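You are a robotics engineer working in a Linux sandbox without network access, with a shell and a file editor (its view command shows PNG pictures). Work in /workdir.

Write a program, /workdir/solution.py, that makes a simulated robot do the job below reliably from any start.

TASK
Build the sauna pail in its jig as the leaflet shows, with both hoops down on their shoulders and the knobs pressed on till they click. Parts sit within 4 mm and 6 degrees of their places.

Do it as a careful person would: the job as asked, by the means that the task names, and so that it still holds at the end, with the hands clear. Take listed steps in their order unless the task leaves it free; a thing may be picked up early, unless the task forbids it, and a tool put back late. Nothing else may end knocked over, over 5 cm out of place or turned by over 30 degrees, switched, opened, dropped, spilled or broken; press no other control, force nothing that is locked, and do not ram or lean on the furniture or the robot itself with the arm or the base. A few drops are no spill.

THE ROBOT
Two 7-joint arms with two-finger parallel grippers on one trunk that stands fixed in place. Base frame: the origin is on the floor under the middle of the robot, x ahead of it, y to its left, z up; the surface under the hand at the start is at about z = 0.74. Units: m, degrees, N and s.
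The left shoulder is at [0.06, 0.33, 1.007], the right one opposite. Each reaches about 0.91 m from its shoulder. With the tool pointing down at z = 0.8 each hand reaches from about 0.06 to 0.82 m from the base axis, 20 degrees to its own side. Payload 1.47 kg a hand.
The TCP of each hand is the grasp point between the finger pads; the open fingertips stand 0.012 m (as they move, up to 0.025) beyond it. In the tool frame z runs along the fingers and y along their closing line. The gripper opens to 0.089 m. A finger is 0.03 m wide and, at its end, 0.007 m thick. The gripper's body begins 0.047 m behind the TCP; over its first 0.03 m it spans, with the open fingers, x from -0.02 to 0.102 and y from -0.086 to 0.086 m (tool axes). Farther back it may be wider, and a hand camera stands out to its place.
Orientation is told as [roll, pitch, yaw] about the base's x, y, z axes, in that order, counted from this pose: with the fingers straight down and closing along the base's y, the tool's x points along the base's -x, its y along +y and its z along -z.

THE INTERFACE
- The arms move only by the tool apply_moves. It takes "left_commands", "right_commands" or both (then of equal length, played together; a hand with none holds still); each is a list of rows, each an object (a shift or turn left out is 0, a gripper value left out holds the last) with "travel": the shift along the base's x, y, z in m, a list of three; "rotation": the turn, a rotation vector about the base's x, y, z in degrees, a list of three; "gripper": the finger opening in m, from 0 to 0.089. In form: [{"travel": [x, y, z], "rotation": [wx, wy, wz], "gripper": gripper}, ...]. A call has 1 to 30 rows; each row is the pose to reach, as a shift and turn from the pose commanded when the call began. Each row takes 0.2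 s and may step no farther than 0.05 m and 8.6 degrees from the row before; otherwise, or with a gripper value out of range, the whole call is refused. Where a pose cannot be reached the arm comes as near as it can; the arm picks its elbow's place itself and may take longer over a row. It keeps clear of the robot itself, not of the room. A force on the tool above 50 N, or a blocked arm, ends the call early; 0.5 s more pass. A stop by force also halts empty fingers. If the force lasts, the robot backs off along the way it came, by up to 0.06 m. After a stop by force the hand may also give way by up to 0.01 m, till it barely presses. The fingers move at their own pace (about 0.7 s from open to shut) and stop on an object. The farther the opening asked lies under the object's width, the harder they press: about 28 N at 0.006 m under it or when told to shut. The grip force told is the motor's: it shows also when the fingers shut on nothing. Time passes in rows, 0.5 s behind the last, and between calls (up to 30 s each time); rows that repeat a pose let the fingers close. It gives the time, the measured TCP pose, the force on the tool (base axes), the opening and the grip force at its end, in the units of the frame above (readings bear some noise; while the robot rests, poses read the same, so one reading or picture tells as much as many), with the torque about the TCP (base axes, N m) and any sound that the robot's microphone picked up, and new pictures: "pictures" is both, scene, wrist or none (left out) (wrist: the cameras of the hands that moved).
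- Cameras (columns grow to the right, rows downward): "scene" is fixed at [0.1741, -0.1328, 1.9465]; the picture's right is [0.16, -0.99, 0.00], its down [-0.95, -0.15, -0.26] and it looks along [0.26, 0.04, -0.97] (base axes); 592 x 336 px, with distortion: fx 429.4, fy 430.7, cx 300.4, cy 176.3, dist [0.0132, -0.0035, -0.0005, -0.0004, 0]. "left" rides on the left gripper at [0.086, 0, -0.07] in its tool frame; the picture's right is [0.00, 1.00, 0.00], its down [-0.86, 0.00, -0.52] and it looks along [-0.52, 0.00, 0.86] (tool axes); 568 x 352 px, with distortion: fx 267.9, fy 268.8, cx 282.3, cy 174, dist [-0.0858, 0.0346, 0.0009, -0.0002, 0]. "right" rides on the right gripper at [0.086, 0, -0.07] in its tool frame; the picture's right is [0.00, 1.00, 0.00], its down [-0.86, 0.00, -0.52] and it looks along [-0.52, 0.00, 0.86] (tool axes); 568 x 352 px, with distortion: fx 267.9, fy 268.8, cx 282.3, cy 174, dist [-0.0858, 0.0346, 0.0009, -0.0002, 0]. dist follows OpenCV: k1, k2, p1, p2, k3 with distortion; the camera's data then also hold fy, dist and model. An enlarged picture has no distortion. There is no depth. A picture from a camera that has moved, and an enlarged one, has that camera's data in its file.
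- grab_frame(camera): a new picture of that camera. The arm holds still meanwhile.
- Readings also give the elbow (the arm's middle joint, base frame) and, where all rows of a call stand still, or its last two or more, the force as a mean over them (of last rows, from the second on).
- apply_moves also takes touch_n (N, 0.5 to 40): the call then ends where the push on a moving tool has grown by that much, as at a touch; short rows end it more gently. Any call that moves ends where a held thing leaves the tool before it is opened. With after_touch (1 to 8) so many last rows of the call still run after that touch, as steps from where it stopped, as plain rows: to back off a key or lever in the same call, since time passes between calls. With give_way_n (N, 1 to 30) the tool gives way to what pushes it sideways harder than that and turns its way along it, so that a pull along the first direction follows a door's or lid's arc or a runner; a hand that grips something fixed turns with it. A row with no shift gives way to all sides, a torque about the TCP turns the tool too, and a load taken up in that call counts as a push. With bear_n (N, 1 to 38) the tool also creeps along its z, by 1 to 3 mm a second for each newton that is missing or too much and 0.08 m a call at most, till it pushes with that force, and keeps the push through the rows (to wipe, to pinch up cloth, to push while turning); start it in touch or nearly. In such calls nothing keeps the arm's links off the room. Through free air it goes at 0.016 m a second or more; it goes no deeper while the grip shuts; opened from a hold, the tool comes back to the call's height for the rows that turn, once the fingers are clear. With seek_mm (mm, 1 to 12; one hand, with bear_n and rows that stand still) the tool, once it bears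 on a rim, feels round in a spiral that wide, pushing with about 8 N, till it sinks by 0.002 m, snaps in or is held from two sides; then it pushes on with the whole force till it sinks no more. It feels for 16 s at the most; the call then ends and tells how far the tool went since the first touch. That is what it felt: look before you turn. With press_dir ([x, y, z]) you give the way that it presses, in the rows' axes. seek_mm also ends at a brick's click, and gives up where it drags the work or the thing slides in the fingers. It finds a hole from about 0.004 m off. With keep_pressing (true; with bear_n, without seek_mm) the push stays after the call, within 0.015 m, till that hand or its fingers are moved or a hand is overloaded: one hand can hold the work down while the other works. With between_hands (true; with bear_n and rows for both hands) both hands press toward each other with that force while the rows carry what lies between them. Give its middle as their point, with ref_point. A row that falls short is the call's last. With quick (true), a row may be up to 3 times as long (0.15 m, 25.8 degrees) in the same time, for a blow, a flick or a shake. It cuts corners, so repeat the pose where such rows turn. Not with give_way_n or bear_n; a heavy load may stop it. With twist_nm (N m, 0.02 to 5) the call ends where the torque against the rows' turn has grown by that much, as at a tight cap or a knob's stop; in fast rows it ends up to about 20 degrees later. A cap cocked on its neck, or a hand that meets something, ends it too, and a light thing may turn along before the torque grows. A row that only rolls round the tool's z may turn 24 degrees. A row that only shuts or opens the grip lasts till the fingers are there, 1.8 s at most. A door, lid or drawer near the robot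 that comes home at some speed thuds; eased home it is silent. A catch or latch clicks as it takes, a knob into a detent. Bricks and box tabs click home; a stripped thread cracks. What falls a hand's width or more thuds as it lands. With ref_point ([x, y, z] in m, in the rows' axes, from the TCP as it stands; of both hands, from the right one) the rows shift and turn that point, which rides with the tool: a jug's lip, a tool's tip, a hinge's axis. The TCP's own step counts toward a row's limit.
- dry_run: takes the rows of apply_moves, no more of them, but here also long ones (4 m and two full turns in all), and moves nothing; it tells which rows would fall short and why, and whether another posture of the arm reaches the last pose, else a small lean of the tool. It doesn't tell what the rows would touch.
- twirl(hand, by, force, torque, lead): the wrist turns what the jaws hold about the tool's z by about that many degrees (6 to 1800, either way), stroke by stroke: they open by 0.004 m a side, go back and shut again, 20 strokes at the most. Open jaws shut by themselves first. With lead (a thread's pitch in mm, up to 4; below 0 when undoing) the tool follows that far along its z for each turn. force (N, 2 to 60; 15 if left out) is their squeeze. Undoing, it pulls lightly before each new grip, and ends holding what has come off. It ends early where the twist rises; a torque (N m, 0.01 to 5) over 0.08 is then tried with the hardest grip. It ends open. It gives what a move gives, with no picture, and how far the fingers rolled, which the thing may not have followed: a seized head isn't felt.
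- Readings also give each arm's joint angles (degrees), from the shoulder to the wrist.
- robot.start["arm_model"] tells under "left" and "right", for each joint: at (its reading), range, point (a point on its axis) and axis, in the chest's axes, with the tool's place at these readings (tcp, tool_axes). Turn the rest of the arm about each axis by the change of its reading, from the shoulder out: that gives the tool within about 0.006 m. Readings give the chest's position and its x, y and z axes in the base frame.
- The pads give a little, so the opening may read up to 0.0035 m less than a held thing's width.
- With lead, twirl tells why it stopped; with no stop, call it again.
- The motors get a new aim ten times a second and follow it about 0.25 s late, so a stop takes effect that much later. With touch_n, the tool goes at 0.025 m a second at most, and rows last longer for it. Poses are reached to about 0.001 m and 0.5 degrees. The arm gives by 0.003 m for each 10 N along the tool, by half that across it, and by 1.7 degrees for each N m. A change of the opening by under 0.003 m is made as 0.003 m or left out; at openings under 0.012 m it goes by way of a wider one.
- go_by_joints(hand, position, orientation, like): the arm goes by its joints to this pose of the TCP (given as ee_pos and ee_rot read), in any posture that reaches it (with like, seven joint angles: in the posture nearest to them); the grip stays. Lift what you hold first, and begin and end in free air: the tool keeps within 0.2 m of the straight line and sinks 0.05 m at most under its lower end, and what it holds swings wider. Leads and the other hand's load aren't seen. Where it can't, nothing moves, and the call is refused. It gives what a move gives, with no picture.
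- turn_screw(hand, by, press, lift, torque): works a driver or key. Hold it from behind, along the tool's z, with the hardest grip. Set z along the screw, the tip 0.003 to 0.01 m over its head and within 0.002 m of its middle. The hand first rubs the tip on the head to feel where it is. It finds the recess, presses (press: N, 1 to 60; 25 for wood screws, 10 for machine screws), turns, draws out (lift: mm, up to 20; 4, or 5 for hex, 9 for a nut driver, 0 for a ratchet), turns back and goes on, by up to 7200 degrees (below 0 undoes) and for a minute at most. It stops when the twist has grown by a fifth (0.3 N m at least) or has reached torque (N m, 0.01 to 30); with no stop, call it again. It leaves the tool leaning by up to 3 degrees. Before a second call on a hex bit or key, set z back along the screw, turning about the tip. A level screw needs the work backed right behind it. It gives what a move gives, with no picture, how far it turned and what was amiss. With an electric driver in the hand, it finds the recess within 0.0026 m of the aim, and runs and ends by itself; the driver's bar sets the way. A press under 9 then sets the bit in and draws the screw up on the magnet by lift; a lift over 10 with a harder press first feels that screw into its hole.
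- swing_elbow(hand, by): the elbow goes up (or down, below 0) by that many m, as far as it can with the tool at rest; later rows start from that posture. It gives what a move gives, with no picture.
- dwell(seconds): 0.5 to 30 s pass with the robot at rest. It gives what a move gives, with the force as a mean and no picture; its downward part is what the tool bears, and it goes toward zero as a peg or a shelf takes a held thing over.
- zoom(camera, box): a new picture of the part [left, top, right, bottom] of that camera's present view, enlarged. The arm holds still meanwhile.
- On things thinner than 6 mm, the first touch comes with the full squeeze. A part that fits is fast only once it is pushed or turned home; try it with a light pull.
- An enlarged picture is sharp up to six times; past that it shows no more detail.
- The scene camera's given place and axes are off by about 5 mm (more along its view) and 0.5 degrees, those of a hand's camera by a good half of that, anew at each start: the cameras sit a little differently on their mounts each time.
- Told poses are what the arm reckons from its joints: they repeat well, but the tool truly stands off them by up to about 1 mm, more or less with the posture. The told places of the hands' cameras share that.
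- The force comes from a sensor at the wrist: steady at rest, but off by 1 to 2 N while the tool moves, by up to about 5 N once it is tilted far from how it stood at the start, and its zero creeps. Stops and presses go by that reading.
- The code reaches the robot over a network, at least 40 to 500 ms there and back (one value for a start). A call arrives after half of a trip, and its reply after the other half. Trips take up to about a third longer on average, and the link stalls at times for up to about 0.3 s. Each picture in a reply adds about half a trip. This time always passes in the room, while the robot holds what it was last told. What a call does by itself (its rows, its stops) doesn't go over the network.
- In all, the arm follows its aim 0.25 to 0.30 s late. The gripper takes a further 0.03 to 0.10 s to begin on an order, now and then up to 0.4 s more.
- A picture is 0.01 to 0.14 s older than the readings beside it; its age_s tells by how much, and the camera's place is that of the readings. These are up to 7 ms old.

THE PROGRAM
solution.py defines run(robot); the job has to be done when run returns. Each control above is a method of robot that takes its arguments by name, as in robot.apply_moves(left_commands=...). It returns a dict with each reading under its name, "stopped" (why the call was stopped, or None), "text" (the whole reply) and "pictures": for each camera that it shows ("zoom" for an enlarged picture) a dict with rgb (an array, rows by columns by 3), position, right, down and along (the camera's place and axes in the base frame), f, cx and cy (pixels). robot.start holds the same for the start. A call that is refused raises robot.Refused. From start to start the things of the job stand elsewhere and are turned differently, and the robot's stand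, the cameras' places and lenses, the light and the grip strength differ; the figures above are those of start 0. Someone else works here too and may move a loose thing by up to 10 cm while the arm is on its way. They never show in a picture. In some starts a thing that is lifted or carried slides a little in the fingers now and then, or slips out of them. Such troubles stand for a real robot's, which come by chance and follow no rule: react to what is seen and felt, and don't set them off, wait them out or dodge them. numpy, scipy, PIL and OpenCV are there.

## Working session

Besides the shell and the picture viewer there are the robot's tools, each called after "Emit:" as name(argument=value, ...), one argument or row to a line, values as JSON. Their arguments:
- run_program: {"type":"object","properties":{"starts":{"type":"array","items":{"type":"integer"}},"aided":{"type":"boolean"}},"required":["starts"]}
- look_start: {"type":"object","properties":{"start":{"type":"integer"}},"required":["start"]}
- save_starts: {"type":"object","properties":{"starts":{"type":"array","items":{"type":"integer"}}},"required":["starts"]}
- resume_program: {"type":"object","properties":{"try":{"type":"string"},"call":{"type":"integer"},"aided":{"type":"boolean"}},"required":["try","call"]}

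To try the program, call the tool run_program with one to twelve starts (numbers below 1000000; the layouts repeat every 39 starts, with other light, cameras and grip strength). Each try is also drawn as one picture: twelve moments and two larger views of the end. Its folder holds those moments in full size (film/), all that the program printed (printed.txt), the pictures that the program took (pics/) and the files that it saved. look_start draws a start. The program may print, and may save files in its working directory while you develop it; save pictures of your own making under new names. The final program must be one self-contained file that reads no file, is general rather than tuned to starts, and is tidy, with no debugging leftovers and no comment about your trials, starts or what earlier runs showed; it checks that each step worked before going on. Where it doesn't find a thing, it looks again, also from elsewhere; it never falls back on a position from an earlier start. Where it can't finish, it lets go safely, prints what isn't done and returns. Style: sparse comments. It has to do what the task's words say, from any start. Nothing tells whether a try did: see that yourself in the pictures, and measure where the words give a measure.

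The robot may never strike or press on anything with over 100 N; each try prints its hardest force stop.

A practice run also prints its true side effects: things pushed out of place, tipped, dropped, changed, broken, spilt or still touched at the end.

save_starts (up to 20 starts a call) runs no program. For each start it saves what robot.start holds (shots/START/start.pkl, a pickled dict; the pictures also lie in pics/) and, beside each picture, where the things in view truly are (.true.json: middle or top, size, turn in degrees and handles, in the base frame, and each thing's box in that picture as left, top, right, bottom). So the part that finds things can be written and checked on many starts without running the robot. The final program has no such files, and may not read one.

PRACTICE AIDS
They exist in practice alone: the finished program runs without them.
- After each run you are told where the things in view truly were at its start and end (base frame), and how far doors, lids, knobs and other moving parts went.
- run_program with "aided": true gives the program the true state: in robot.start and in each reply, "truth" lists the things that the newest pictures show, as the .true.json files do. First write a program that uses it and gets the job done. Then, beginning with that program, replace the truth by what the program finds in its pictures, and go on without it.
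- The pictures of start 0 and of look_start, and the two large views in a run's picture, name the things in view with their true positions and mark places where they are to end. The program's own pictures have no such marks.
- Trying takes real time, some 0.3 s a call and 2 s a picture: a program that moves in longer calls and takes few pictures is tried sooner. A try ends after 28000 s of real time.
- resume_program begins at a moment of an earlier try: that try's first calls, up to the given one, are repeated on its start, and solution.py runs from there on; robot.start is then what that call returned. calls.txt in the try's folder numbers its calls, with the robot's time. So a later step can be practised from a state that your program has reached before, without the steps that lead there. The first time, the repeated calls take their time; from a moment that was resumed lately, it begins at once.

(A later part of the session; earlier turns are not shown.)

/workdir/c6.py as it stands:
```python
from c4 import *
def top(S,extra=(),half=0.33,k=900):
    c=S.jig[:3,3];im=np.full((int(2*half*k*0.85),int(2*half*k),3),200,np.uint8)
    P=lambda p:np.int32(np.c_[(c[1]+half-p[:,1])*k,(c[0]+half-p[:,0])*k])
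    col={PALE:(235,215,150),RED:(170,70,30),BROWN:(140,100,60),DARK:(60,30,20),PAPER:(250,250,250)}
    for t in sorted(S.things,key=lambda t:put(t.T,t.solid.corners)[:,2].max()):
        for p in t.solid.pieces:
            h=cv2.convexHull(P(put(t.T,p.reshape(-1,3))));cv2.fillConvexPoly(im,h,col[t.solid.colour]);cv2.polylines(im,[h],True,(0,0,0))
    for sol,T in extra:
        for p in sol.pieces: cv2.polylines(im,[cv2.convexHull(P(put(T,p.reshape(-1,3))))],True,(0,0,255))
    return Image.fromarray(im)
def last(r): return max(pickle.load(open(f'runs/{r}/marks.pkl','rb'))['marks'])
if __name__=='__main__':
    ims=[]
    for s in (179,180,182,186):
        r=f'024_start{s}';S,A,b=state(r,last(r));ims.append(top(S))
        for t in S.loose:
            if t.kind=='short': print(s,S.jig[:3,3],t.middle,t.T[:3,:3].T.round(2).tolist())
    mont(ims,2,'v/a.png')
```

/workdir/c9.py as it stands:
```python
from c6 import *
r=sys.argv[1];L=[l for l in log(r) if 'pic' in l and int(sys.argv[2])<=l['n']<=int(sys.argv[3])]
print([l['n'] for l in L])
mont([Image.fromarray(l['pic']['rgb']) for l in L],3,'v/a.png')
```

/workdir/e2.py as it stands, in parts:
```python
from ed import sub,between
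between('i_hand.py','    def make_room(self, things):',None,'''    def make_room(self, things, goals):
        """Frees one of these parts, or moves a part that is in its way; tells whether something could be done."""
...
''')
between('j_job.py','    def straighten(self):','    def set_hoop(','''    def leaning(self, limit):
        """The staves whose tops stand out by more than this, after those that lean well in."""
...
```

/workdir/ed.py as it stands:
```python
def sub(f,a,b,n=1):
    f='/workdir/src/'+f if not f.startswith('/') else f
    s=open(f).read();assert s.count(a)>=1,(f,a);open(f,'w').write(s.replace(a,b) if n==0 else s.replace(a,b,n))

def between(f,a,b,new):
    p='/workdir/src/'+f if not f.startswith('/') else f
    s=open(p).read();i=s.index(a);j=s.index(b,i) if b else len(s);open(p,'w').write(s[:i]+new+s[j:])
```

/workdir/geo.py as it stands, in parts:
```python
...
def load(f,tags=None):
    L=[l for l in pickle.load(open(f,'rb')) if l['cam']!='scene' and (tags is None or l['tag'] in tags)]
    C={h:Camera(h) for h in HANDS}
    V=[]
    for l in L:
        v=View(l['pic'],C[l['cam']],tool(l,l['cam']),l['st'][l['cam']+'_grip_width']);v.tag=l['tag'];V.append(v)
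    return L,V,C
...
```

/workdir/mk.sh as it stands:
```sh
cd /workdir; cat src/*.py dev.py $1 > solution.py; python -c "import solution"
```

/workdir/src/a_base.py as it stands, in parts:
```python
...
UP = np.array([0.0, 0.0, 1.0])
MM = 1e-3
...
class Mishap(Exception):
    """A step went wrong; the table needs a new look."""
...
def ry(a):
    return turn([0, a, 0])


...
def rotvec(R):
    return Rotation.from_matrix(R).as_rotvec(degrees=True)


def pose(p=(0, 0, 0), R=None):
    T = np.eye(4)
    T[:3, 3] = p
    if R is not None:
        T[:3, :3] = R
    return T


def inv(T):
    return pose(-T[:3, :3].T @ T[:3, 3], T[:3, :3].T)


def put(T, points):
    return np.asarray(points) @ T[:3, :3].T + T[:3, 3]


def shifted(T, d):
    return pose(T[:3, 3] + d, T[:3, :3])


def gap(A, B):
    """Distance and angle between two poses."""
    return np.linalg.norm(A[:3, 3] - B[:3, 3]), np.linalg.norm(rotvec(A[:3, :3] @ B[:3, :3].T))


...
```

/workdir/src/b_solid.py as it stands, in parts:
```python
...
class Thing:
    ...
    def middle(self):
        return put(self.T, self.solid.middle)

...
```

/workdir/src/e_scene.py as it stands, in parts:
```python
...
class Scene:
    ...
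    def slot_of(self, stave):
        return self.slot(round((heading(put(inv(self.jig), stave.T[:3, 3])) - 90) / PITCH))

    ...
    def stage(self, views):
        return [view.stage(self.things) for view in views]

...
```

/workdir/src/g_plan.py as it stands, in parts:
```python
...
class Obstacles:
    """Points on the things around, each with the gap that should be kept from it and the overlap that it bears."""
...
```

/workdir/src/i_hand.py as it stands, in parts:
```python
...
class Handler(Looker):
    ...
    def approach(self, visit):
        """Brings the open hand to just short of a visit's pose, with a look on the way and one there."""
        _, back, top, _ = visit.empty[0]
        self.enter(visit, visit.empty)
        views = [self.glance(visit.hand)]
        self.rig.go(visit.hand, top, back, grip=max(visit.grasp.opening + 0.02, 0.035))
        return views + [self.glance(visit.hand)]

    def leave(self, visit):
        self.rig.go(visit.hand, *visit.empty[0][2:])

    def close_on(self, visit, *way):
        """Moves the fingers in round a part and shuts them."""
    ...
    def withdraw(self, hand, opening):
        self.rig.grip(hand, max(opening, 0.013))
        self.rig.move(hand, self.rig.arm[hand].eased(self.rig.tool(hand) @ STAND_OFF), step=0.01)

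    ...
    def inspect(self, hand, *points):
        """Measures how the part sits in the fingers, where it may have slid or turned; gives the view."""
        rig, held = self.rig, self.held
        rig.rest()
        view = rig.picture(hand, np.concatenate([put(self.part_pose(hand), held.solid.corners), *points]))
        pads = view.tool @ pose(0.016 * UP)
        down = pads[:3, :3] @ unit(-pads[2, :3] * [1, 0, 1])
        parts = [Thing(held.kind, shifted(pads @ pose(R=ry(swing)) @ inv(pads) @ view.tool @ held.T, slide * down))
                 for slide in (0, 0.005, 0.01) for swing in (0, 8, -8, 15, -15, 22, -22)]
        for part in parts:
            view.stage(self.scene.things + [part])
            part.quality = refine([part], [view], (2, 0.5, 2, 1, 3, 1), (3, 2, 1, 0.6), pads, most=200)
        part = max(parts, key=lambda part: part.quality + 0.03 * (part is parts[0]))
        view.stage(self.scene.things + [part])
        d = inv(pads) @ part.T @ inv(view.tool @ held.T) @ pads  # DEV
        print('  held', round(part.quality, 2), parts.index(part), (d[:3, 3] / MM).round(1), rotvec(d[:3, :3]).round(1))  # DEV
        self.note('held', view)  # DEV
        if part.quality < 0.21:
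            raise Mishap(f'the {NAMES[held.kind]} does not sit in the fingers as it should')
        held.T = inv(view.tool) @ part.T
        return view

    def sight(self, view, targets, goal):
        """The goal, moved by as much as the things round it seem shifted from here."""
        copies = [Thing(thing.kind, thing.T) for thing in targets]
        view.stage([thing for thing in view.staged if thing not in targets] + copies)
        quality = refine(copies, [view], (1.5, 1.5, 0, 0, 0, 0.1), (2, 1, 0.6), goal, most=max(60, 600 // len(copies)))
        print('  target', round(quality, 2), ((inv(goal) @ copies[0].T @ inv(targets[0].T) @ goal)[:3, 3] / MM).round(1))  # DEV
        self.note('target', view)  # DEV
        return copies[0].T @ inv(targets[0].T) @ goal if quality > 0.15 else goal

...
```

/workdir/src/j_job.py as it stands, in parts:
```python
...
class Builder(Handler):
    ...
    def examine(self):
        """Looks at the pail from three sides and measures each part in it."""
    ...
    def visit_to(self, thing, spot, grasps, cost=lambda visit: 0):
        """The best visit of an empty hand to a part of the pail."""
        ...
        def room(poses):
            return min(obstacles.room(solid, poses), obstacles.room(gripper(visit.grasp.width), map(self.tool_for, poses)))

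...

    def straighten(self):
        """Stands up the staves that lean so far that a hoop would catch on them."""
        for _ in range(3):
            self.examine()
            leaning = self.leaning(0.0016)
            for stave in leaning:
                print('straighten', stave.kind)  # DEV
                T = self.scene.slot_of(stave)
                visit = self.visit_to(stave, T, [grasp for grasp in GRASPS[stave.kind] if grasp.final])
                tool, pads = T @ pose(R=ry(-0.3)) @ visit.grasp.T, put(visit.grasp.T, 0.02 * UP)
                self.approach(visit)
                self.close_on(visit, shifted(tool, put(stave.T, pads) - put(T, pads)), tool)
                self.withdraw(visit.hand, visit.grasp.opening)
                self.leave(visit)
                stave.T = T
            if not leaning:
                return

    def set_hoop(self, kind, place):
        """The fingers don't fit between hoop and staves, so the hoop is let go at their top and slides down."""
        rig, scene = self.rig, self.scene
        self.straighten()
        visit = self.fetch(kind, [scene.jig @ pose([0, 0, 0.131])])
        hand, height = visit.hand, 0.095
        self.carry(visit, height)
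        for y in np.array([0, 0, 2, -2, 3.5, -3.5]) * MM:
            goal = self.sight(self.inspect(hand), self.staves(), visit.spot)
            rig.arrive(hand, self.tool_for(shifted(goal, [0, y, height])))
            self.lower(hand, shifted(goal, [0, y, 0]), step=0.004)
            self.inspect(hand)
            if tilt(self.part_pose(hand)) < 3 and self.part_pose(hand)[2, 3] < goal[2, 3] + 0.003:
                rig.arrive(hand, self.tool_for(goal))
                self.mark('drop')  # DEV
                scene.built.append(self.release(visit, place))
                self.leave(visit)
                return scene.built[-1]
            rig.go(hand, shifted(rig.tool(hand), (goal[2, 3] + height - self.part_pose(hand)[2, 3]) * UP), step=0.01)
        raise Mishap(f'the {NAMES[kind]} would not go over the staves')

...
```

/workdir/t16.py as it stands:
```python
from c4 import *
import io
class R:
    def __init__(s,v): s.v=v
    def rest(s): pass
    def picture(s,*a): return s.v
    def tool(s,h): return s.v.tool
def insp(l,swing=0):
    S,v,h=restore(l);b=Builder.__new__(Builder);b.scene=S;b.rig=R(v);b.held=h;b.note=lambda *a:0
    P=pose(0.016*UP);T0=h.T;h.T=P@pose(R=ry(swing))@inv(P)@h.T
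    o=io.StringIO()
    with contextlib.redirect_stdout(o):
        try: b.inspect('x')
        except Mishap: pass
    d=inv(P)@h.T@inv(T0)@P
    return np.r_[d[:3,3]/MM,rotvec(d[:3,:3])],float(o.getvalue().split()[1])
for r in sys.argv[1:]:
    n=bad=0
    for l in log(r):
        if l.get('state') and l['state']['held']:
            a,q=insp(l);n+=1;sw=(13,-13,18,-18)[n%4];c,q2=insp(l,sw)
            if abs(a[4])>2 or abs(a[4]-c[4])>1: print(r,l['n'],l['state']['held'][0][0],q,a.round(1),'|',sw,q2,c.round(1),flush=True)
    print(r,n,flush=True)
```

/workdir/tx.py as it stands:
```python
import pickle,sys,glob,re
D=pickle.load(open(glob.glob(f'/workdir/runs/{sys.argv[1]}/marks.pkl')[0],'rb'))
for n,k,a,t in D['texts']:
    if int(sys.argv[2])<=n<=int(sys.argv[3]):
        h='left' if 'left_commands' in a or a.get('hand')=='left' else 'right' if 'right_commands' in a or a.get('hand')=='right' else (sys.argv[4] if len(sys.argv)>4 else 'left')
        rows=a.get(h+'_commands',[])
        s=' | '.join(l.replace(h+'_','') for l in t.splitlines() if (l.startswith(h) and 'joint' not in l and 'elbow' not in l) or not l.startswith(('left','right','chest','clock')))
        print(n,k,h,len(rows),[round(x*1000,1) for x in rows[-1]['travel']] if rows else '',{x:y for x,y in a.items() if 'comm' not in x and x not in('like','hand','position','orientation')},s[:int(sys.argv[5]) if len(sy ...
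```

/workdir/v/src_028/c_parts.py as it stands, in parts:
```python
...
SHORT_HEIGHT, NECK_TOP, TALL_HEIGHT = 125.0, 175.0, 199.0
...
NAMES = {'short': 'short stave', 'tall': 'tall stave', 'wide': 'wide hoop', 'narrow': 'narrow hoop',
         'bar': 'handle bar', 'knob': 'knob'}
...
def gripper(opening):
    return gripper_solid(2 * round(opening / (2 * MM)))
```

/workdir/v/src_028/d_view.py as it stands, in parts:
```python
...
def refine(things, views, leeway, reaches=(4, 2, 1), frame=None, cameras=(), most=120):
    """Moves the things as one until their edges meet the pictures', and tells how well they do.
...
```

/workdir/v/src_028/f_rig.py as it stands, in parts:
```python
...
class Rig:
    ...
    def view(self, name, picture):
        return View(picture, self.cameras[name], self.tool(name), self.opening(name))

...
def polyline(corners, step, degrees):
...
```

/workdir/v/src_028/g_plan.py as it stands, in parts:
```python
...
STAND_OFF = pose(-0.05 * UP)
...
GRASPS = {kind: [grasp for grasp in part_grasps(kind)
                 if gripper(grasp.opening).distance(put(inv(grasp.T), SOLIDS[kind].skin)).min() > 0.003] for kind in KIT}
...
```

```bash
cd /workdir && python - <<'E'
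from ed import sub,between
between('i_hand.py','''        parts = [Thing(held.kind, shifted(pads''','''        view.stage(self.scene.things + [part])
        d =''','''
        def fitted(swing, slide):
            part = Thing(held.kind, shifted(pads @ pose(R=ry(swing)) @ inv(pads) @ view.tool @ held.T, slide * down))
            view.stage(self.scene.things + [part])
            part.quality = refine([part], [view], (2, 0.5, 2, 1, 3, 1), (3, 2, 1, 0.6), pads, most=200)
            return part.quality - 0.003 * abs(swing) - 0.03 * bool(slide), part

        guesses = [fitted(swing, slide) for slide in (0, 0.005, 0.01) for swing in (0, 8, -8)]
        if max(worth for worth, _ in guesses) < 0.36:
            guesses += [fitted(swing, slide) for slide in (0, 0.007) for swing in (15, -15, 22, -22)]
        part = max(guesses, key=lambda guess: guess[0])[1]
''')
sub('i_hand.py','parts.index(part)','[g[1] for g in guesses].index(part)')
E
export OMP_NUM_THREADS=1; (timeout 560 python t16.py 028_start221 028_start207 024_start179 024_start180 > v/o1.txt 2>&1 & timeout 560 python t16.py 028_start225 028_start211 024_start182 024_start186 024_start156 > v/o2.txt 2>&1; wait; cat v/o1.txt v/o2.txt)
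cat > x2.py <<'E'

RESUME=('028_start221',449)
E
sh mk.sh x2.py; grep -n "^44[0-9]\|^45[0-2]" runs/028_start221/calls.txt; python tx.py 028_start221 446 450 left 60; python - <<'E'
import pickle
D=pickle.load(open('/workdir/runs/028_start221/marks.pkl','rb'));print([i+1 for i,t in enumerate(D['texts']) if t[0]==449])
E
```

```text
028_start221 168 short 0.34 [ 0.3 -0.1  1.6 -0.1  0.1 -0. ] | -18 0.36 [ 2.1 -0.2 -1.1 -0.1 -6.8  0. ]
028_start221 193 short 0.64 [ 0.3  0.   0.2  0.1  0.  -0.4] | 13 0.45 [-0.2 -0.   1.  -0.2  5.3 -0.3]
028_start221 285 short 0.6 [ 0.2 -0.1 -0.6 -0.5 -0.4 -0.3] | -18 0.44 [ 1.5 -0.1 -0.6 -0.1 -9.7  0.1]
028_start221 316 short 0.67 [-0.7 -0.1  0.5 -0.  -0.3  0.3] | 13 0.61 [-2.5 -0.   1.3  0.1  2.1  0.1]
028_start221 379 short 0.44 [  0.2   0.1  -2.2  -1.1 -18.6  -0.5] | 18 0.32 [ 0.   0.2  0.9 -0.6 -3.4  0.7]
028_start221 388 short 0.42 [ -0.2  -0.1  -2.9  -0.6 -17.4  -0.8] | -18 0.41 [  1.3   0.   -1.7  -0.5 -18.3  -0.5]
028_start221 397 short 0.35 [  0.3   0.1  -1.1   0.3 -10.1  -0.7] | 13 0.38 [  0.1  -0.   -0.8   0.1 -10.9  -0.8]
028_start221 13
028_start207 128 tall 0.66 [-1.5 -0.  -0.4  0.5  0.3 -0. ] | 18 0.43 [-1.5 -0.3 -0.1 -0.1  6.5  0.9]
028_start207 159 tall 0.61 [-0.4 -0.7  1.4  0.4  0.1  0.5] | -18 0.54 [ 1.1 -0.6  1.7  0.7 -3.5  0.4]
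028_start207 249 short 0.62 [-1.7  0.1 -1.2 -0.3 -0.2  0.5] | 18 0.44 [-3.7 -0.   0.4 -0.4  3.1  0.8]
028_start207 278 short 0.68 [-0.1  0.2 -0.9 -0.2  0.3 -0. ] | -18 0.51 [ 1.3  0.3 -1.3  0.7 -8.6 -0.2]
028_start207 310 short 0.5 [-1.  -0.8 -0.8 -0.6 -0.1 -0.2] | 13 0.44 [ 0.7 -0.7 -1.1  0.3  6.6 -1.3]
028_start207 342 short 0.69 [-0.8  0.1 -0.7 -0.2  0.4  0.6] | -13 0.63 [-0.5  0.3 -1.2 -0.  -0.8  0.1]
028_start207 373 short 0.6 [ 0.6 -0.6 -0.1 -0.4  0.1  0.1] | 18 0.52 [-0.9 -0.4  1.4 -0.2  3.3  0.1]
028_start207 403 short 0.7 [-0.1  0.1 -0.9 -0.1  0.1 -0.5] | -18 0.66 [ 2.3 -0.1  1.9  0.1 -1.9  0.3]
028_start207 432 short 0.56 [-0.4  0.1 -0.3  0.3 -0.2 -0.6] | 13 0.52 [-2.3  0.2  0.2  0.4  1.7 -0.4]
028_start207 778 knob 0.48 [ 0.7  0.1 -1.2 -0.   0.1  0. ] | 13 0.47 [ 0.7  0.1 -1.3  0.   1.6  0. ]
028_start207 25
024_start179 0
024_start180 0
028_start225 105 tall 0.53 [-1.4 -0.2  0.4  0.7  0.4  0.7] | -13 0.48 [ 0.3 -0.1  1.   1.2 -5.6  0.5]
028_start225 168 short 0.48 [-0.1  0.1 -0.2  0.   0.2 -0.5] | -18 0.42 [ 1.8  0.  -0.7  0.1 -2.6 -0.4]
028_start225 199 short 0.49 [-0.5 -0.1  0.4  0.1 -0.  -0.1] | 13 0.46 [-0.8 -0.   0.3  0.3  1.8  0.2]
028_start225 262 short 0.45 [-0.2 -0.2 -1.2 -0.4  0.4 -0. ] | 18 0.41 [-1.4 -0.2  0.8 -0.3  2.8  0.4]
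028_start225 292 short 0.53 [ 0.2  0.1 -0.6  0.2 -0.7 -0.2] | -18 0.52 [ 2.7  0.3  9.4  0.3 -4.  -0.6]
028_start225 322 short 0.49 [ 0.1  0.  -0.6  0.  -0.3  0. ] | 13 0.44 [-1.1 -0.1  0.1 -0.1  1.7  0.2]
028_start225 385 short 0.59 [ 0.4  0.2  0.7  0.2 -0.1 -0. ] | 18 0.54 [-1.3  0.3  1.  -0.   3.5 -0.6]
028_start225 416 short 0.42 [-0.6 -0.1  0.9  0.3 -0.  -0.7] | -18 0.37 [  1.3  -0.1   0.2   0.  -11.8  -1. ]
028_start225 447 short 0.49 [ 0.   0.2  0.3 -0.1 -0.3  0.2] | 13 0.47 [-1.4  0.2  0.9 -0.2  1.8  0.1]
028_start225 478 short 0.42 [ 0.7 -0.3 -0.3  0.4 -0.2 -0.1] | -13 0.4 [ 1.5 -0.3 -0.4  0.4 -1.5  0. ]
028_start225 595 short 0.61 [-0.5  0.1  0.5 -0.3 -0.1 -0.3] | 13 0.56 [-1.5  0.1  0.8 -0.4  1.4 -0.2]
028_start225 750 bar 0.67 [ 0.1 -0.   0.4  0.1 -0.3 -0. ] | 18 0.57 [-0.2  0.2  3.3  0.1  3.4 -0.2]
028_start225 782 knob 0.47 [-0.4 -0.2  0.6  0.1 -0.1  0. ] | 13 0.43 [ 0.3 -0.4 -1.2  0.2  9.7  0. ]
028_start225 827 knob 0.3 [-1.1 -0.2 -0.4  0.1 -0.4  0. ] | -13 0.3 [-1.3 -0.3 -0.1 -0.  -2.2  0. ]
028_start225 25
028_start211 127 tall 0.57 [-0.3  0.3  0.2 -0.4  0.2 -0.4] | 18 0.4 [-0.8  0.5  1.3  0.1  5.6 -1.1]
028_start211 175 short 0.59 [-0.8  0.2  0.4  0.1 -0.1  1. ] | -18 0.55 [ 0.8  0.1 -0.2 -0.  -2.2  1. ]
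028_start211 200 short 0.42 [-1.8 -0.1  9.3 -0.1  0.4  0.7] | 13 0.4 [-3.  -0.1  9.9 -0.2  1.6  0.5]
028_start211 4
024_start182 0
024_start186 0
024_start156 0
440:440 817.5 s go_by_joints
441:441 818.8 s dwell
442:442 819.1 s grab_frame
443:443 821.4 s apply_moves
444:444 822.6 s dwell
445:445 822.9 s grab_frame
446:446 825.0 s apply_moves
447:447 826.5 s apply_moves
448:448 830.4 s go_by_joints
449:449 831.6 s dwell
450:450 831.9 s grab_frame
451:451 838.6 s go_by_joints
452:452 839.9 s dwell
446 apply_moves right 6 [2.9, 1.0, -111.1] {} ee_pos: [0.7135, -0.0521, 0.9171] | ee_rot: [1.5, 5.1, -178.
447 dwell left 0  {'seconds': 0.5} ee_pos: [0.2504, 0.5999, 1.1504] | ee_rot: [0.0, 0.1, -40.1]
448 grab_frame left 0  {'camera': 'right'} taken
449 apply_moves right 6 [-2.4, -1.0, 109.2] {} ee_pos: [0.711, -0.0534, 1.0256] | ee_rot: [-1.0, 10.8, -178
450 apply_moves right 1 [0.0, 0.0, 0.0] {} ee_pos: [0.7108, -0.0532, 1.0263] | ee_rot: [-0.9, 10.9, -17
[446]
```

```bash
cd /workdir && python - <<'E'
from ed import sub,between
between('i_hand.py','''        guesses = [fitted(swing, slide) for slide in (0, 0.005''','''    def sight(''','''        T0 = held.T  # DEV
        for _ in range(3):
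            guesses = [fitted(swing, slide) for slide in (0, 0.005, 0.01) for swing in (0, 8, -8)]
            if max(worth for worth, _ in guesses) < 0.36:
                guesses += [fitted(swing, slide) for slide in (0, 0.007) for swing in (15, -15, 22, -22)]
            part = max(guesses, key=lambda guess: guess[0])[1]
            swung, held.T = gap(view.tool @ held.T, part.T)[1], inv(view.tool) @ part.T
            if swung < 2.5:
                break
        view.stage(self.scene.things + [part])
        d = inv(pads) @ part.T @ inv(view.tool @ T0) @ pads  # DEV
        print('  held', round(part.quality, 2), [g[1] for g in guesses].index(part), (d[:3, 3] / MM).round(1), rotvec(d[:3, :3]).round(1))  # DEV
        self.note('held', view)  # DEV
        if part.quality < 0.21:
            raise Mishap(f'the {NAMES[held.kind]} does not sit in the fingers as it should')
        return view

''')
sub('i_hand.py','''            part = max(guesses, key=lambda guess: guess[0])[1]
''','''            part = max(guesses, key=lambda guess: guess[0])[1]
            if part.quality < 0.21:
                self.note('badly', view)  # DEV
                raise Mishap(f'the {NAMES[held.kind]} does not sit in the fingers as it should')
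''')
sub('i_hand.py','''        if part.quality < 0.21:
            raise Mishap(f'the {NAMES[held.kind]} does not sit in the fingers as it should')
        return view''','''        return view''')
E
export OMP_NUM_THREADS=1; (timeout 560 python t16.py 028_start221 028_start207 > v/o1.txt 2>&1 & timeout 560 python t16.py 028_start225 028_start211 > v/o2.txt 2>&1; wait; cat v/o1.txt v/o2.txt); sh mk.sh x2.py
```

```text
028_start221 168 short 0.34 [ 0.3 -0.1  1.6 -0.1  0.1 -0. ] | -18 0.37 [ 3.  -0.2 -1.6 -0.3 -5.5 -0. ]
028_start221 316 short 0.67 [-0.7 -0.1  0.5 -0.  -0.3  0.3] | 13 0.68 [-3.2 -0.1  1.8 -0.1  0.8  0. ]
028_start221 379 short 0.46 [  0.6   0.2  -2.9  -1.1 -18.7  -0.8] | 18 0.45 [  2.    0.2  -1.9  -1.  -19.7  -0.2]
028_start221 388 short 0.44 [  0.3  -0.1  -3.8  -0.7 -17.4  -1.3] | -18 0.41 [  1.3   0.   -1.7  -0.5 -18.3  -0.5]
028_start221 397 short 0.39 [  0.5   0.1  -1.9   0.2 -11.   -1.2] | 13 0.39 [  0.4   0.   -1.2   0.1 -11.   -1.2]
028_start221 13
028_start207 249 short 0.62 [-1.7  0.1 -1.2 -0.3 -0.2  0.5] | 18 0.61 [-4.6 -0.2  0.1 -0.5  1.3  0.5]
028_start207 373 short 0.6 [ 0.6 -0.6 -0.1 -0.4  0.1  0.1] | 18 0.61 [-1.4 -0.7  0.9 -0.6  1.3  0.1]
028_start207 432 short 0.56 [-0.4  0.1 -0.3  0.3 -0.2 -0.6] | 13 0.56 [-2.6  0.3 -0.2  0.4  1.  -0.6]
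028_start207 25
028_start225 292 short 0.53 [ 0.2  0.1 -0.6  0.2 -0.7 -0.2] | -18 0.53 [ 4.   0.5  9.7  0.5 -4.7 -0.8]
028_start225 782 knob 0.47 [-0.4 -0.2  0.6  0.1 -0.1  0. ] | 13 0.46 [ 0.7 -0.5 -1.4  0.2  8.1  0. ]
028_start225 25
028_start211 4
```

Emit:
resume_program(
  try="028_start221",
  call=446,
  aided=true,
)

```text
start 221: the program ran to its end; ended at 2676 s after 957 calls; force stops 0; side effects: none; picture: runs/029_start221/film.png
truly, at the start (base frame, m): tall brown stave middle [0.746, -0.246, 0.839], turned -157.0 degrees; short pale stave middle [0.442, -0.258, 0.802], turned 133.0 degrees; short pale stave middle [0.396, -0.137, 0.802], turned -26.0 degrees; short pale stave middle [0.567, -0.011, 0.802], turned 77.0 degrees; short pale stave middle [0.639, -0.013, 0.802], turned -109.0 degrees; short pale stave middle [0.706, -0.222, 0.757], turned -171.0 degrees; short pale stave middle [0.642, -0.363, 0.749], turned 159.0 degrees; tall brown stave middle [0.655, 0.093, 0.839], turned -90.0 degrees; short pale stave middle [0.387, 0.082, 0.802], turned 57.0 degrees; short pale stave middle [0.72, -0.058, 0.802], turned -88.0 degrees; short pale stave middle [0.581, 0.088, 0.802], turned -70.0 degrees; short pale stave middle [0.773, -0.131, 0.802], turned -176.0 degrees; short pale stave middle [0.492, 0.141, 0.802], turned -14.0 degrees; short pale stave middle [0.417, -0.191, 0.802], turned 72.0 degrees; wide copper hoop middle [0.729, 0.278, 0.748], turned 142.0 degrees; narrow copper hoop middle [0.623, -0.548, 0.748], turned -166.0 degrees
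truly, at the end (base frame, m): tall brown stave middle [0.581, -0.206, 0.85], turned -90.0 degrees; short pale stave middle [0.654, -0.113, 0.812], turned 13.0 degrees; short pale stave middle [0.613, -0.062, 0.813], turned 65.0 degrees; short pale stave middle [0.547, -0.063, 0.812], turned 116.0 degrees; short pale stave middle [0.639, -0.083, 0.812], turned 39.0 degrees; short pale stave middle [0.507, -0.113, 0.812], turned 167.0 degrees; short pale stave middle [0.507, -0.147, 0.812], turned -167.0 degrees; tall brown stave middle [0.579, -0.055, 0.85], turned 91.0 degrees; short pale stave middle [0.614, -0.198, 0.812], turned -64.0 degrees; short pale stave middle [0.521, -0.083, 0.812], turned 141.0 degrees; short pale stave middle [0.548, -0.199, 0.812], turned -115.0 degrees; short pale stave middle [0.521, -0.177, 0.812], turned -141.0 degrees; short pale stave middle [0.639, -0.177, 0.812], turned -38.0 degrees; short pale stave middle [0.654, -0.147, 0.812], turned -13.0 degrees; wide copper hoop middle [0.581, -0.131, 0.788], turned 62.0 degrees; narrow copper hoop middle [0.58, -0.13, 0.854], turned -77.0 degrees
[('a part of the pail is not in its place.', 1), ('the fingers missed a part.', 1), ('a stave would not go in.', 1)]
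The pail is built.
clock 2675.2 cpu 298 MB 558
```

```bash
cd /workdir && cut -c1-420 runs/029_start221/dev.txt | sed -n '1,90p'
```

```text
@449 stock stock 10 built; missing [] [('short', [0.641, -0.363, 0.749], 88, 0.52, 2.99)]
@500 examine dropping short 0.07109665663173524 -1.6011102000879431
examined [('t', 0.5, 2.86, [0.7, 0.5, -0.7]), ('t', 0.5, 2.9, [0.8, 1.0, -0.5]), ('s', 0.59, 2.71, [30.2, -2.3, -3.3]), ('s', 0.29, 2.45, [0.8, -0.3, -0.7]), ('s', 0.27, 1.49, [0.3, -1.5, -0.7]), ('s', 0.25, 2.33, [0.5, 0.8, -0.3]), ('s', 0.3, 2.3, [0.5, -0.3, -0.5]), ('s', 0.28, 1.75, [0.2, 0.1, -0.6]), ('s', 0.47, 2.6, [1.1, 1.7, -0.2])]
Looking again: a part of the pail is not in its place.
@510 stock missing ['short']
stock 9 built; missing ['short'] [('short', [0.641, -0.363, 0.749], 88, 0.56, 3.02)]
@608 examine examined [('t', 0.46, 2.72, [0.7, 0.4, -0.5]), ('t', 0.49, 2.87, [0.7, 0.9, -0.6]), ('s', 0.59, 2.73, [30.2, -2.3, -3.4]), ('s', 0.3, 2.42, [0.7, -0.4, -0.7]), ('s', 0.26, 1.59, [0.3, -1.6, -0.6]), ('s', 0.31, 2.35, [0.6, 0.8, -0.3]), ('s', 0.32, 2.26, [0.4, -2.4, -0.5]), ('s', 0.28, 1.61, [0.0, 0.1, -0.5]), ('s', 0.47, 2.59, [1.1, 1.6, -0.2])]
straighten short
  grip 0.0412 [0.1 0.3 0.2] [0.0368 0.3673]
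Looking again: the fingers missed a part.
@631 stock missing ['short']
stock 9 built; missing ['short'] [('short', [0.641, -0.363, 0.75], 88, 0.6, 3.02)]
@730 examine examined [('t', 0.51, 2.77, [1.1, 0.4, -0.4]), ('t', 0.51, 2.94, [0.6, 1.0, -0.0]), ('s', 0.6, 2.59, [30.7, -2.1, -3.3]), ('s', 0.36, 2.6, [0.4, 0.5, -0.5]), ('s', 0.25, 1.23, [1.0, -1.9, -0.6]), ('s', 0.25, 2.45, [0.5, 1.2, -0.5]), ('s', 0.33, 2.1, [0.8, -0.2, -0.4]), ('s', 0.29, 2.1, [0.1, 0.1, -0.4]), ('s', 0.41, 2.63, [1.2, 1.6, -0.3])]
straighten short
  grip 0.0112 [-0.07 -0.01 -0.03] [0.0012 0.2712]
@755 examine examined [('t', 0.44, 2.77, [1.3, 0.2, -0.4]), ('t', 0.49, 2.91, [0.6, 1.0, 0.0]), ('s', 0.51, 2.19, [-0.4, 0.4, -0.8]), ('s', 0.36, 2.62, [0.5, 0.5, -0.4]), ('s', 0.33, 1.77, [0.7, -1.7, -0.3]), ('s', 0.26, 2.42, [0.4, 0.7, -0.1]), ('s', 0.3, 1.95, [0.5, -0.3, -0.3]), ('s', 0.25, 1.98, [0.5, 0.2, -0.3]), ('s', 0.4, 2.66, [1.1, 1.6, -0.2])]
@765  short stops 0 left [ 0.566 -0.012  0.803] tilt 0 tool 20 20 w 12 0.1 0.7 1.6 to [ 0.55  -0.069  0.75 ]
  pick 0.65 2.91 [0.0008 0.6727]
  grip 0.0112 [ 0.22  0.07 -1.11] [0.0012 0.2724]
  held 0.62 0 [-1.2  0.1 -0.1] [-0.  -0.5  0.3]
  target 0.34 [ 0.4 -0.2 -0. ]
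  lower True [-0.3  0.6 11.8]
  held 0.64 0 [-0.1 -0.   0.5] [-0.4  0.   0. ]
  target 0.34 [ 0.4  0.6 -0. ]
  lower True [-0.4  0.  11.2]
  held 0.64 0 [-0.4  0.   0.3] [-0.1  0.2 -0.1]
  target 0.35 [ 0.3  0.1 -0. ]
  lower True [-0.1  0.2 11.1]
Looking again: a stave would not go in.
  held 0.71 0 [-0.   0.1  0.2] [ 0.2  0.  -0.1]
  lower True [-0.5 -0.6  6.1]
@813 stock stock 9 built; missing [] [('short', [0.641, -0.363, 0.749], 88, 0.52, 2.99), ('short', [0.566, -0.105, 0.779], 88, 0.4, 2.62)]
@863  in the way of short [('short', [0.57, -0.01, 0.8])]
@863  short stops 1 left [ 0.566 -0.012  0.802] tilt 0 tool 10 10 w 12 0.5 0.0 6.0 to [0.554 0.169 0.74 ]
  pick 0.64 2.99 [0.0005 1.1097]
  grip 0.0112 [-0.06  0.11 -0.92] [0.0001 0.3198]
  held 0.71 0 [-0.3 -0.  -0.1] [-0.1 -0.1  0.8]
  lower True [0.9 0.9 6.7]
@888  drag short left [-0.031 -0.017]
  pick 0.45 2.54 [0.0014 1.6676]
@900  short stops 2 left [ 0.539 -0.121  0.781] tilt 89 tool 21 22 w 38 8.9 0.1 27.6 to [0.604 0.413 0.74 ]
  pick 0.37 2.08 [0.0007 0.7003]
  grip 0.0372 [-0.13 -0.64 -1.78] [0.0006 0.2358]
  lower True [ 8.2 -0.1  0.1]
@921  short stops 0 left [0.56  0.169 0.802] tilt 0 tool 20 20 w 12 0.1 0.7 1.6 to [ 0.55  -0.069  0.75 ]
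  pick 0.66 2.88 [0.0021 0.7365]
  grip 0.0112 [-0.77 -0.6  -1.91] [0.0006 0.4047]
  held 0.64 0 [0.3 0.1 0. ] [-0.2 -0.1 -0.2]
  target 0.43 [ 0.2  0.4 -0. ]
  lower False [-0.9  1.2 -0.5]
  lower True [-0.1 -1.2  4.1]
  placed 0.55 [ 0.  -0.3  0.3] [-0.6 -0.1  0.3]
@954  short stops 0 right [ 0.72  -0.059  0.803] tilt 0 tool 5 5 w 12 0.2 0.3 0.7 to [ 0.526 -0.088  0.75 ]
  pick 0.73 2.96 [0.0006 1.5706]
  grip 0.0112 [0.76 0.38 0.31] [0.0005 0.164 ]
  held 0.68 0 [ 0.3 -0.1 -1. ] [-0.3 -0.2  0. ]
  target 0.34 [-0.2  1.2 -0. ]
  lower False [ 0.8 -0.7 -0.7]
  lower True [-0.2  0.4  4.8]
  placed 0.43 [-0.3  1.  -0.5] [-0.5  0.1  0.2]
@984  short stops 1 right [ 0.773 -0.132  0.802] tilt 0 tool 15 14 w 34 0.1 0.1 8.3 to [0.565 0.169 0.74 ]
  pick 0.83 2.99 [0.0005 1.327 ]
  grip 0.0335 [1.18 0.55 0.77] [0.0006 0.4146]
  held 0.47 1 [-0.7  0.1  0.3] [ 0.2 -0.1  0.2]
  lower True [-0.1  0.1  5.4]
@1006  short stops 0 left [0.56  0.169 0.802] tilt 0 tool 2 2 w 12 0.0 0.0 0.0 to [ 0.526 -0.173  0.75 ]
  pick 0.7 2.91 [0.0007 0.4692]
  grip 0.0112 [-0.77  0.14 -1.25] [0.0004 0.1308]
  held 0.61 0 [ 0.7  0.1 -0.7] [-0.2 -0.8  0.6]
  target 0.41 [-0.7  0.7 -0. ]
  lower False [ 0.  -0.1  1.1]
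  lower True [-0.   0.8  4.8]
  placed 0.48 [-0.5  0.4 -0.6] [-0.7  0.4  0.2]
@1038  short stops 1 left [0.56  0.369 0.749] tilt 88 tool 46 41 w 36 0.6 0.5 8.1 to [0.563 0.173 0.74 ]
  pick 0.78 2.98 [0.0024 1.7968]
  grip 0.0352 [1.56 0.94 0.32] [0.0008 0.2655]
  held 0.52 0 [-2.   0.   2.6] [ 0.3  1.3 -0.1]
  lower True [-0.7  0.2  6.6]
@1062  short stops 0 left [0.56  0.169 0.802] tilt 0 tool 2 2 w 12 0.0 0.0 0.0 to [ 0.513 -0.115  0.75 ]
  pick 0.55 2.7 [0.0026 0.3235]
  grip 0.0112 [-0.88  0.19 -1.4 ] [0.0008 0.3412]
  held 0.67 0 [-0.3  0.2  0.7] [-0.1 -0.3 -0.1]
  target 0.3 [-0.7  0.7 -0. ]
  lower False [-0.  -0.6  0.2]
  lower True [-0.1 -0.1  3.7]
  placed 0.5 [-0.6  0.9 -0.4] [-0.5  0.2  0.4]
@1092  short stops 2 right [ 0.641 -0.363  0.749] tilt 88 tool 18 18 w 36 0.1 0.1 15.3 to [0.622 0.169 0.74 ]
  pick 0.64 3.02 [0.0016 0.8559]
  grip 0.0356 [-0.81  0.45 -0.44] [0.0014 0.3953]
  lower True [ 5.5 -0.  -0.1]
```

```bash
cd /workdir && python tx.py 029_start221 622 631 right 230; python c9.py 029_start221 618 631;  python tx.py 029_start221 746 754 right 200
```

```text
622 grab_frame right 0  {'camera': 'right'} taken
623 apply_moves right 4 [0.1, 0.2, -102.2] {} ee_pos: [0.6216, -0.0727, 0.926] | ee_rot: [1.7, 10.0, -25.2] | ft_force: [-0.1, 0.4, 0.2] | wrist_torque: [-0.02, -0.01, 0.01] | grip_width: 0.0452 | finger_force: 0.1
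624 dwell right 0  {'seconds': 0.5} ee_pos: [0.6213, -0.0728, 0.9258] | ee_rot: [1.7, 10.0, -25.2] | ft_force: [0.1, 0.1, -0.1] | mean force: [-0.01, 0.1, -0.1] | wrist_torque: [0.01, 0.02, 0.01] | grip_width: 0.0452 | finger_force: 0.1
625 grab_frame right 0  {'camera': 'right'} taken
626 apply_moves right 3 [11.9, 20.8, -1.5] {} ee_pos: [0.6326, -0.0525, 0.9239] | ee_rot: [1.6, 10.0, -25.2] | ft_force: [-0.2, 0.2, -0.1] | mean force: [-0.08, 0.49, -0.07] | wrist_torque: [-0.01, -0.02, -0.01] | grip_width: 0.0412 | finger_force: 0.1
627 apply_moves right 1 [0.6, 0.5, 0.4] {} ee_pos: [0.6334, -0.0519, 0.9247] | ee_rot: [2.2, 9.9, -25.6] | ft_force: [0.1, 0.1, -0.1] | wrist_torque: [0.01, 0.01, 0.01] | grip_width: 0.0412 | finger_force: 0.1
628 apply_moves right 17 [-19.9, -17.1, -48.0] {'touch_n': 5} ee_pos: [0.6304, -0.0492, 0.9027] | ee_rot: [2.2, 10.0, -25.6] | ft_force: [0.1, 0.3, 0.2] | wrist_torque: [-0.02, 0.01, 0.01] | grip_width: 0.0412 | finger_force: 0.0 | stopped in row 8 (right hand): the force on the tool changed
629 apply_moves right 1 [0.0, 0.0, 0.0] {} ee_pos: [0.63, -0.0499, 0.9027] | ee_rot: [2.2, 10.0, -25.6] | ft_force: [0.1, 0.3, 0.4] | mean force: [0.11, 0.44, 0.52] | wrist_torque: [-0.01, 0.02, 0.0] | grip_width: 0.0412 | finger_force: 0.0
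630 apply_moves right 5 [7.0, -5.5, 49.2] {} ee_pos: [0.6372, -0.0553, 0.9519] | ee_rot: [2.3, 10.0, -25.6] | ft_force: [-0.1, 0.3, -0.3] | wrist_torque: [-0.01, -0.01, 0.0] | grip_width: 0.0412 | finger_force: 0.1
631 apply_moves right 5 [-0.6, -0.3, 75.4] {} ee_pos: [0.6366, -0.056, 1.0261] | ee_rot: [3.2, 9.4, -25.5] | ft_force: [0.1, 0.3, 0.2] | wrist_torque: [-0.02, 0.01, 0.0] | grip_width: 0.0412 | finger_force: 0.1
[618, 622, 625]
746 grab_frame right 0  {'camera': 'right'} taken
747 apply_moves right 3 [13.0, 21.7, -1.4] {} ee_pos: [0.6284, -0.0484, 0.9254] | ee_rot: [-1.6, -4.8, 154.5] | ft_force: [0.0, -0.2, 0.0] | mean force: [0.24, 0.2, 0.04] | wrist_torque: [0.04, 0.01, -0.01] | grip_width: 0.0256 | finger_force: 0.
748 apply_moves right 1 [-0.6, -0.5, -0.2] {} ee_pos: [0.6274, -0.0495, 0.9246] | ee_rot: [-2.1, -5.3, 154.5] | ft_force: [0.1, -0.2, 0.0] | wrist_torque: [0.06, 0.02, -0.01] | grip_width: 0.0256 | finger_force: 0.0
749 apply_moves right 16 [-15.6, -18.6, -47.7] {'touch_n': 5} ee_pos: [0.6118, -0.0681, 0.8773] | ee_rot: [-2.0, -4.8, 154.5] | ft_force: [0.1, 0.1, 0.1] | wrist_torque: [-0.01, 0.0, 0.0] | grip_width: 0.0256 | finger_force: 0.1
750 apply_moves right 1 [-0.0, -0.0, -0.4] {} ee_pos: [0.6116, -0.068, 0.8763] | ee_rot: [-1.7, -5.1, 154.2] | ft_force: [0.1, -0.2, -0.3] | wrist_torque: [0.04, 0.02, 0.0] | grip_width: 0.0256 | finger_force: 0.0
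751 apply_moves right 1 [0.2, -0.1, 0.6] {} ee_pos: [0.6117, -0.0679, 0.8778] | ee_rot: [-1.8, -5.1, 154.3] | ft_force: [0.1, -0.1, -0.2] | wrist_torque: [0.02, 0.01, 0.0] | grip_width: 0.0256 | finger_force: 0.0
752 apply_moves right 1 [0.0, 0.0, 0.0] {} ee_pos: [0.6127, -0.0683, 0.8776] | ee_rot: [-1.8, -5.1, 154.2] | ft_force: [-0.1, 0.1, 0.0] | mean force: [-0.07, -0.01, -0.03] | wrist_torque: [-0.01, 0.01, 0.0] | grip_width: 0.0112 | finger_force:
753 apply_moves right 1 [0.0, 0.0, 0.0] {} ee_pos: [0.6127, -0.0683, 0.8776] | ee_rot: [-1.8, -5.1, 154.2] | ft_force: [0.0, 0.2, -0.2] | mean force: [0.01, -0.02, -0.12] | wrist_torque: [-0.01, 0.0, -0.01] | grip_width: 0.0252 | finger_force:
754 apply_moves right 6 [3.3, -3.3, 49.8] {} ee_pos: [0.615, -0.0715, 0.9277] | ee_rot: [-1.8, -5.0, 154.2] | ft_force: [0.3, 0.1, -0.2] | wrist_torque: [0.01, 0.05, -0.01] | grip_width: 0.0252 | finger_force: 0.0
```

View /workdir/v/a.png

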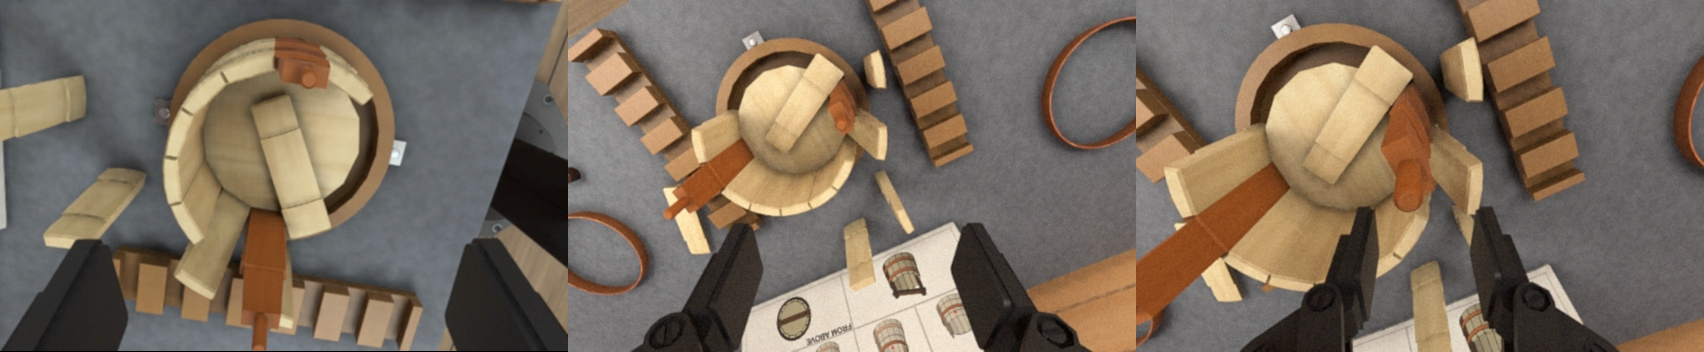

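```bash
cd /workdir && python - <<'E'
from ed import sub,between
between('j_job.py','''    def straighten(self):''','''    def set_hoop(''','''    def stand_up(self, stave):
        """The fingers go round a leaning stave's top, draw it to where it belongs and shut on it there."""
        print('straighten', stave.kind)  # DEV
        T, top = self.scene.slot_of(stave), min(2 * stave.solid.middle[2], NECK_TOP * MM) * UP
        obstacles = Obstacles(self.scene, [thing for thing in self.scene.things if thing is not stave])

        def cost(visit):
            way = polyline([visit.tool, T @ visit.grasp.T, T @ visit.grasp.T @ STAND_OFF], 0.01, 9)
            return 10 * (1 - obstacles.room(gripper(visit.grasp.opening), way)) ** 2

        spot = shifted(T, 0.95 * (put(stave.T, top) - put(T, top)))
        visit = self.visit_to(stave, spot, [grasp for grasp in GRASPS[stave.kind] if grasp.final], cost)
        visit.opening = visit.grasp.opening
        self.approach(visit)
        self.close_on(visit, visit.tool, T @ pose(R=ry(-0.3)) @ visit.grasp.T)
        self.withdraw(visit.hand, visit.opening)
        self.leave(visit)
        stave.T = T

    def straighten(self):
        """Stands up the staves that lean so far that a hoop would catch on them."""
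        for _ in range(3):
            self.examine()
            leaning = self.leaning(0.0016)
            for stave in leaning:
                self.stand_up(stave)
            if not leaning:
                return

''')
E
sh mk.sh; python -c "
print([(s,s%39) for s in (261,266,267,270,272,247,250)])"
```

```text
[(261, 27), (266, 32), (267, 33), (270, 36), (272, 38), (247, 13), (250, 16)]
```

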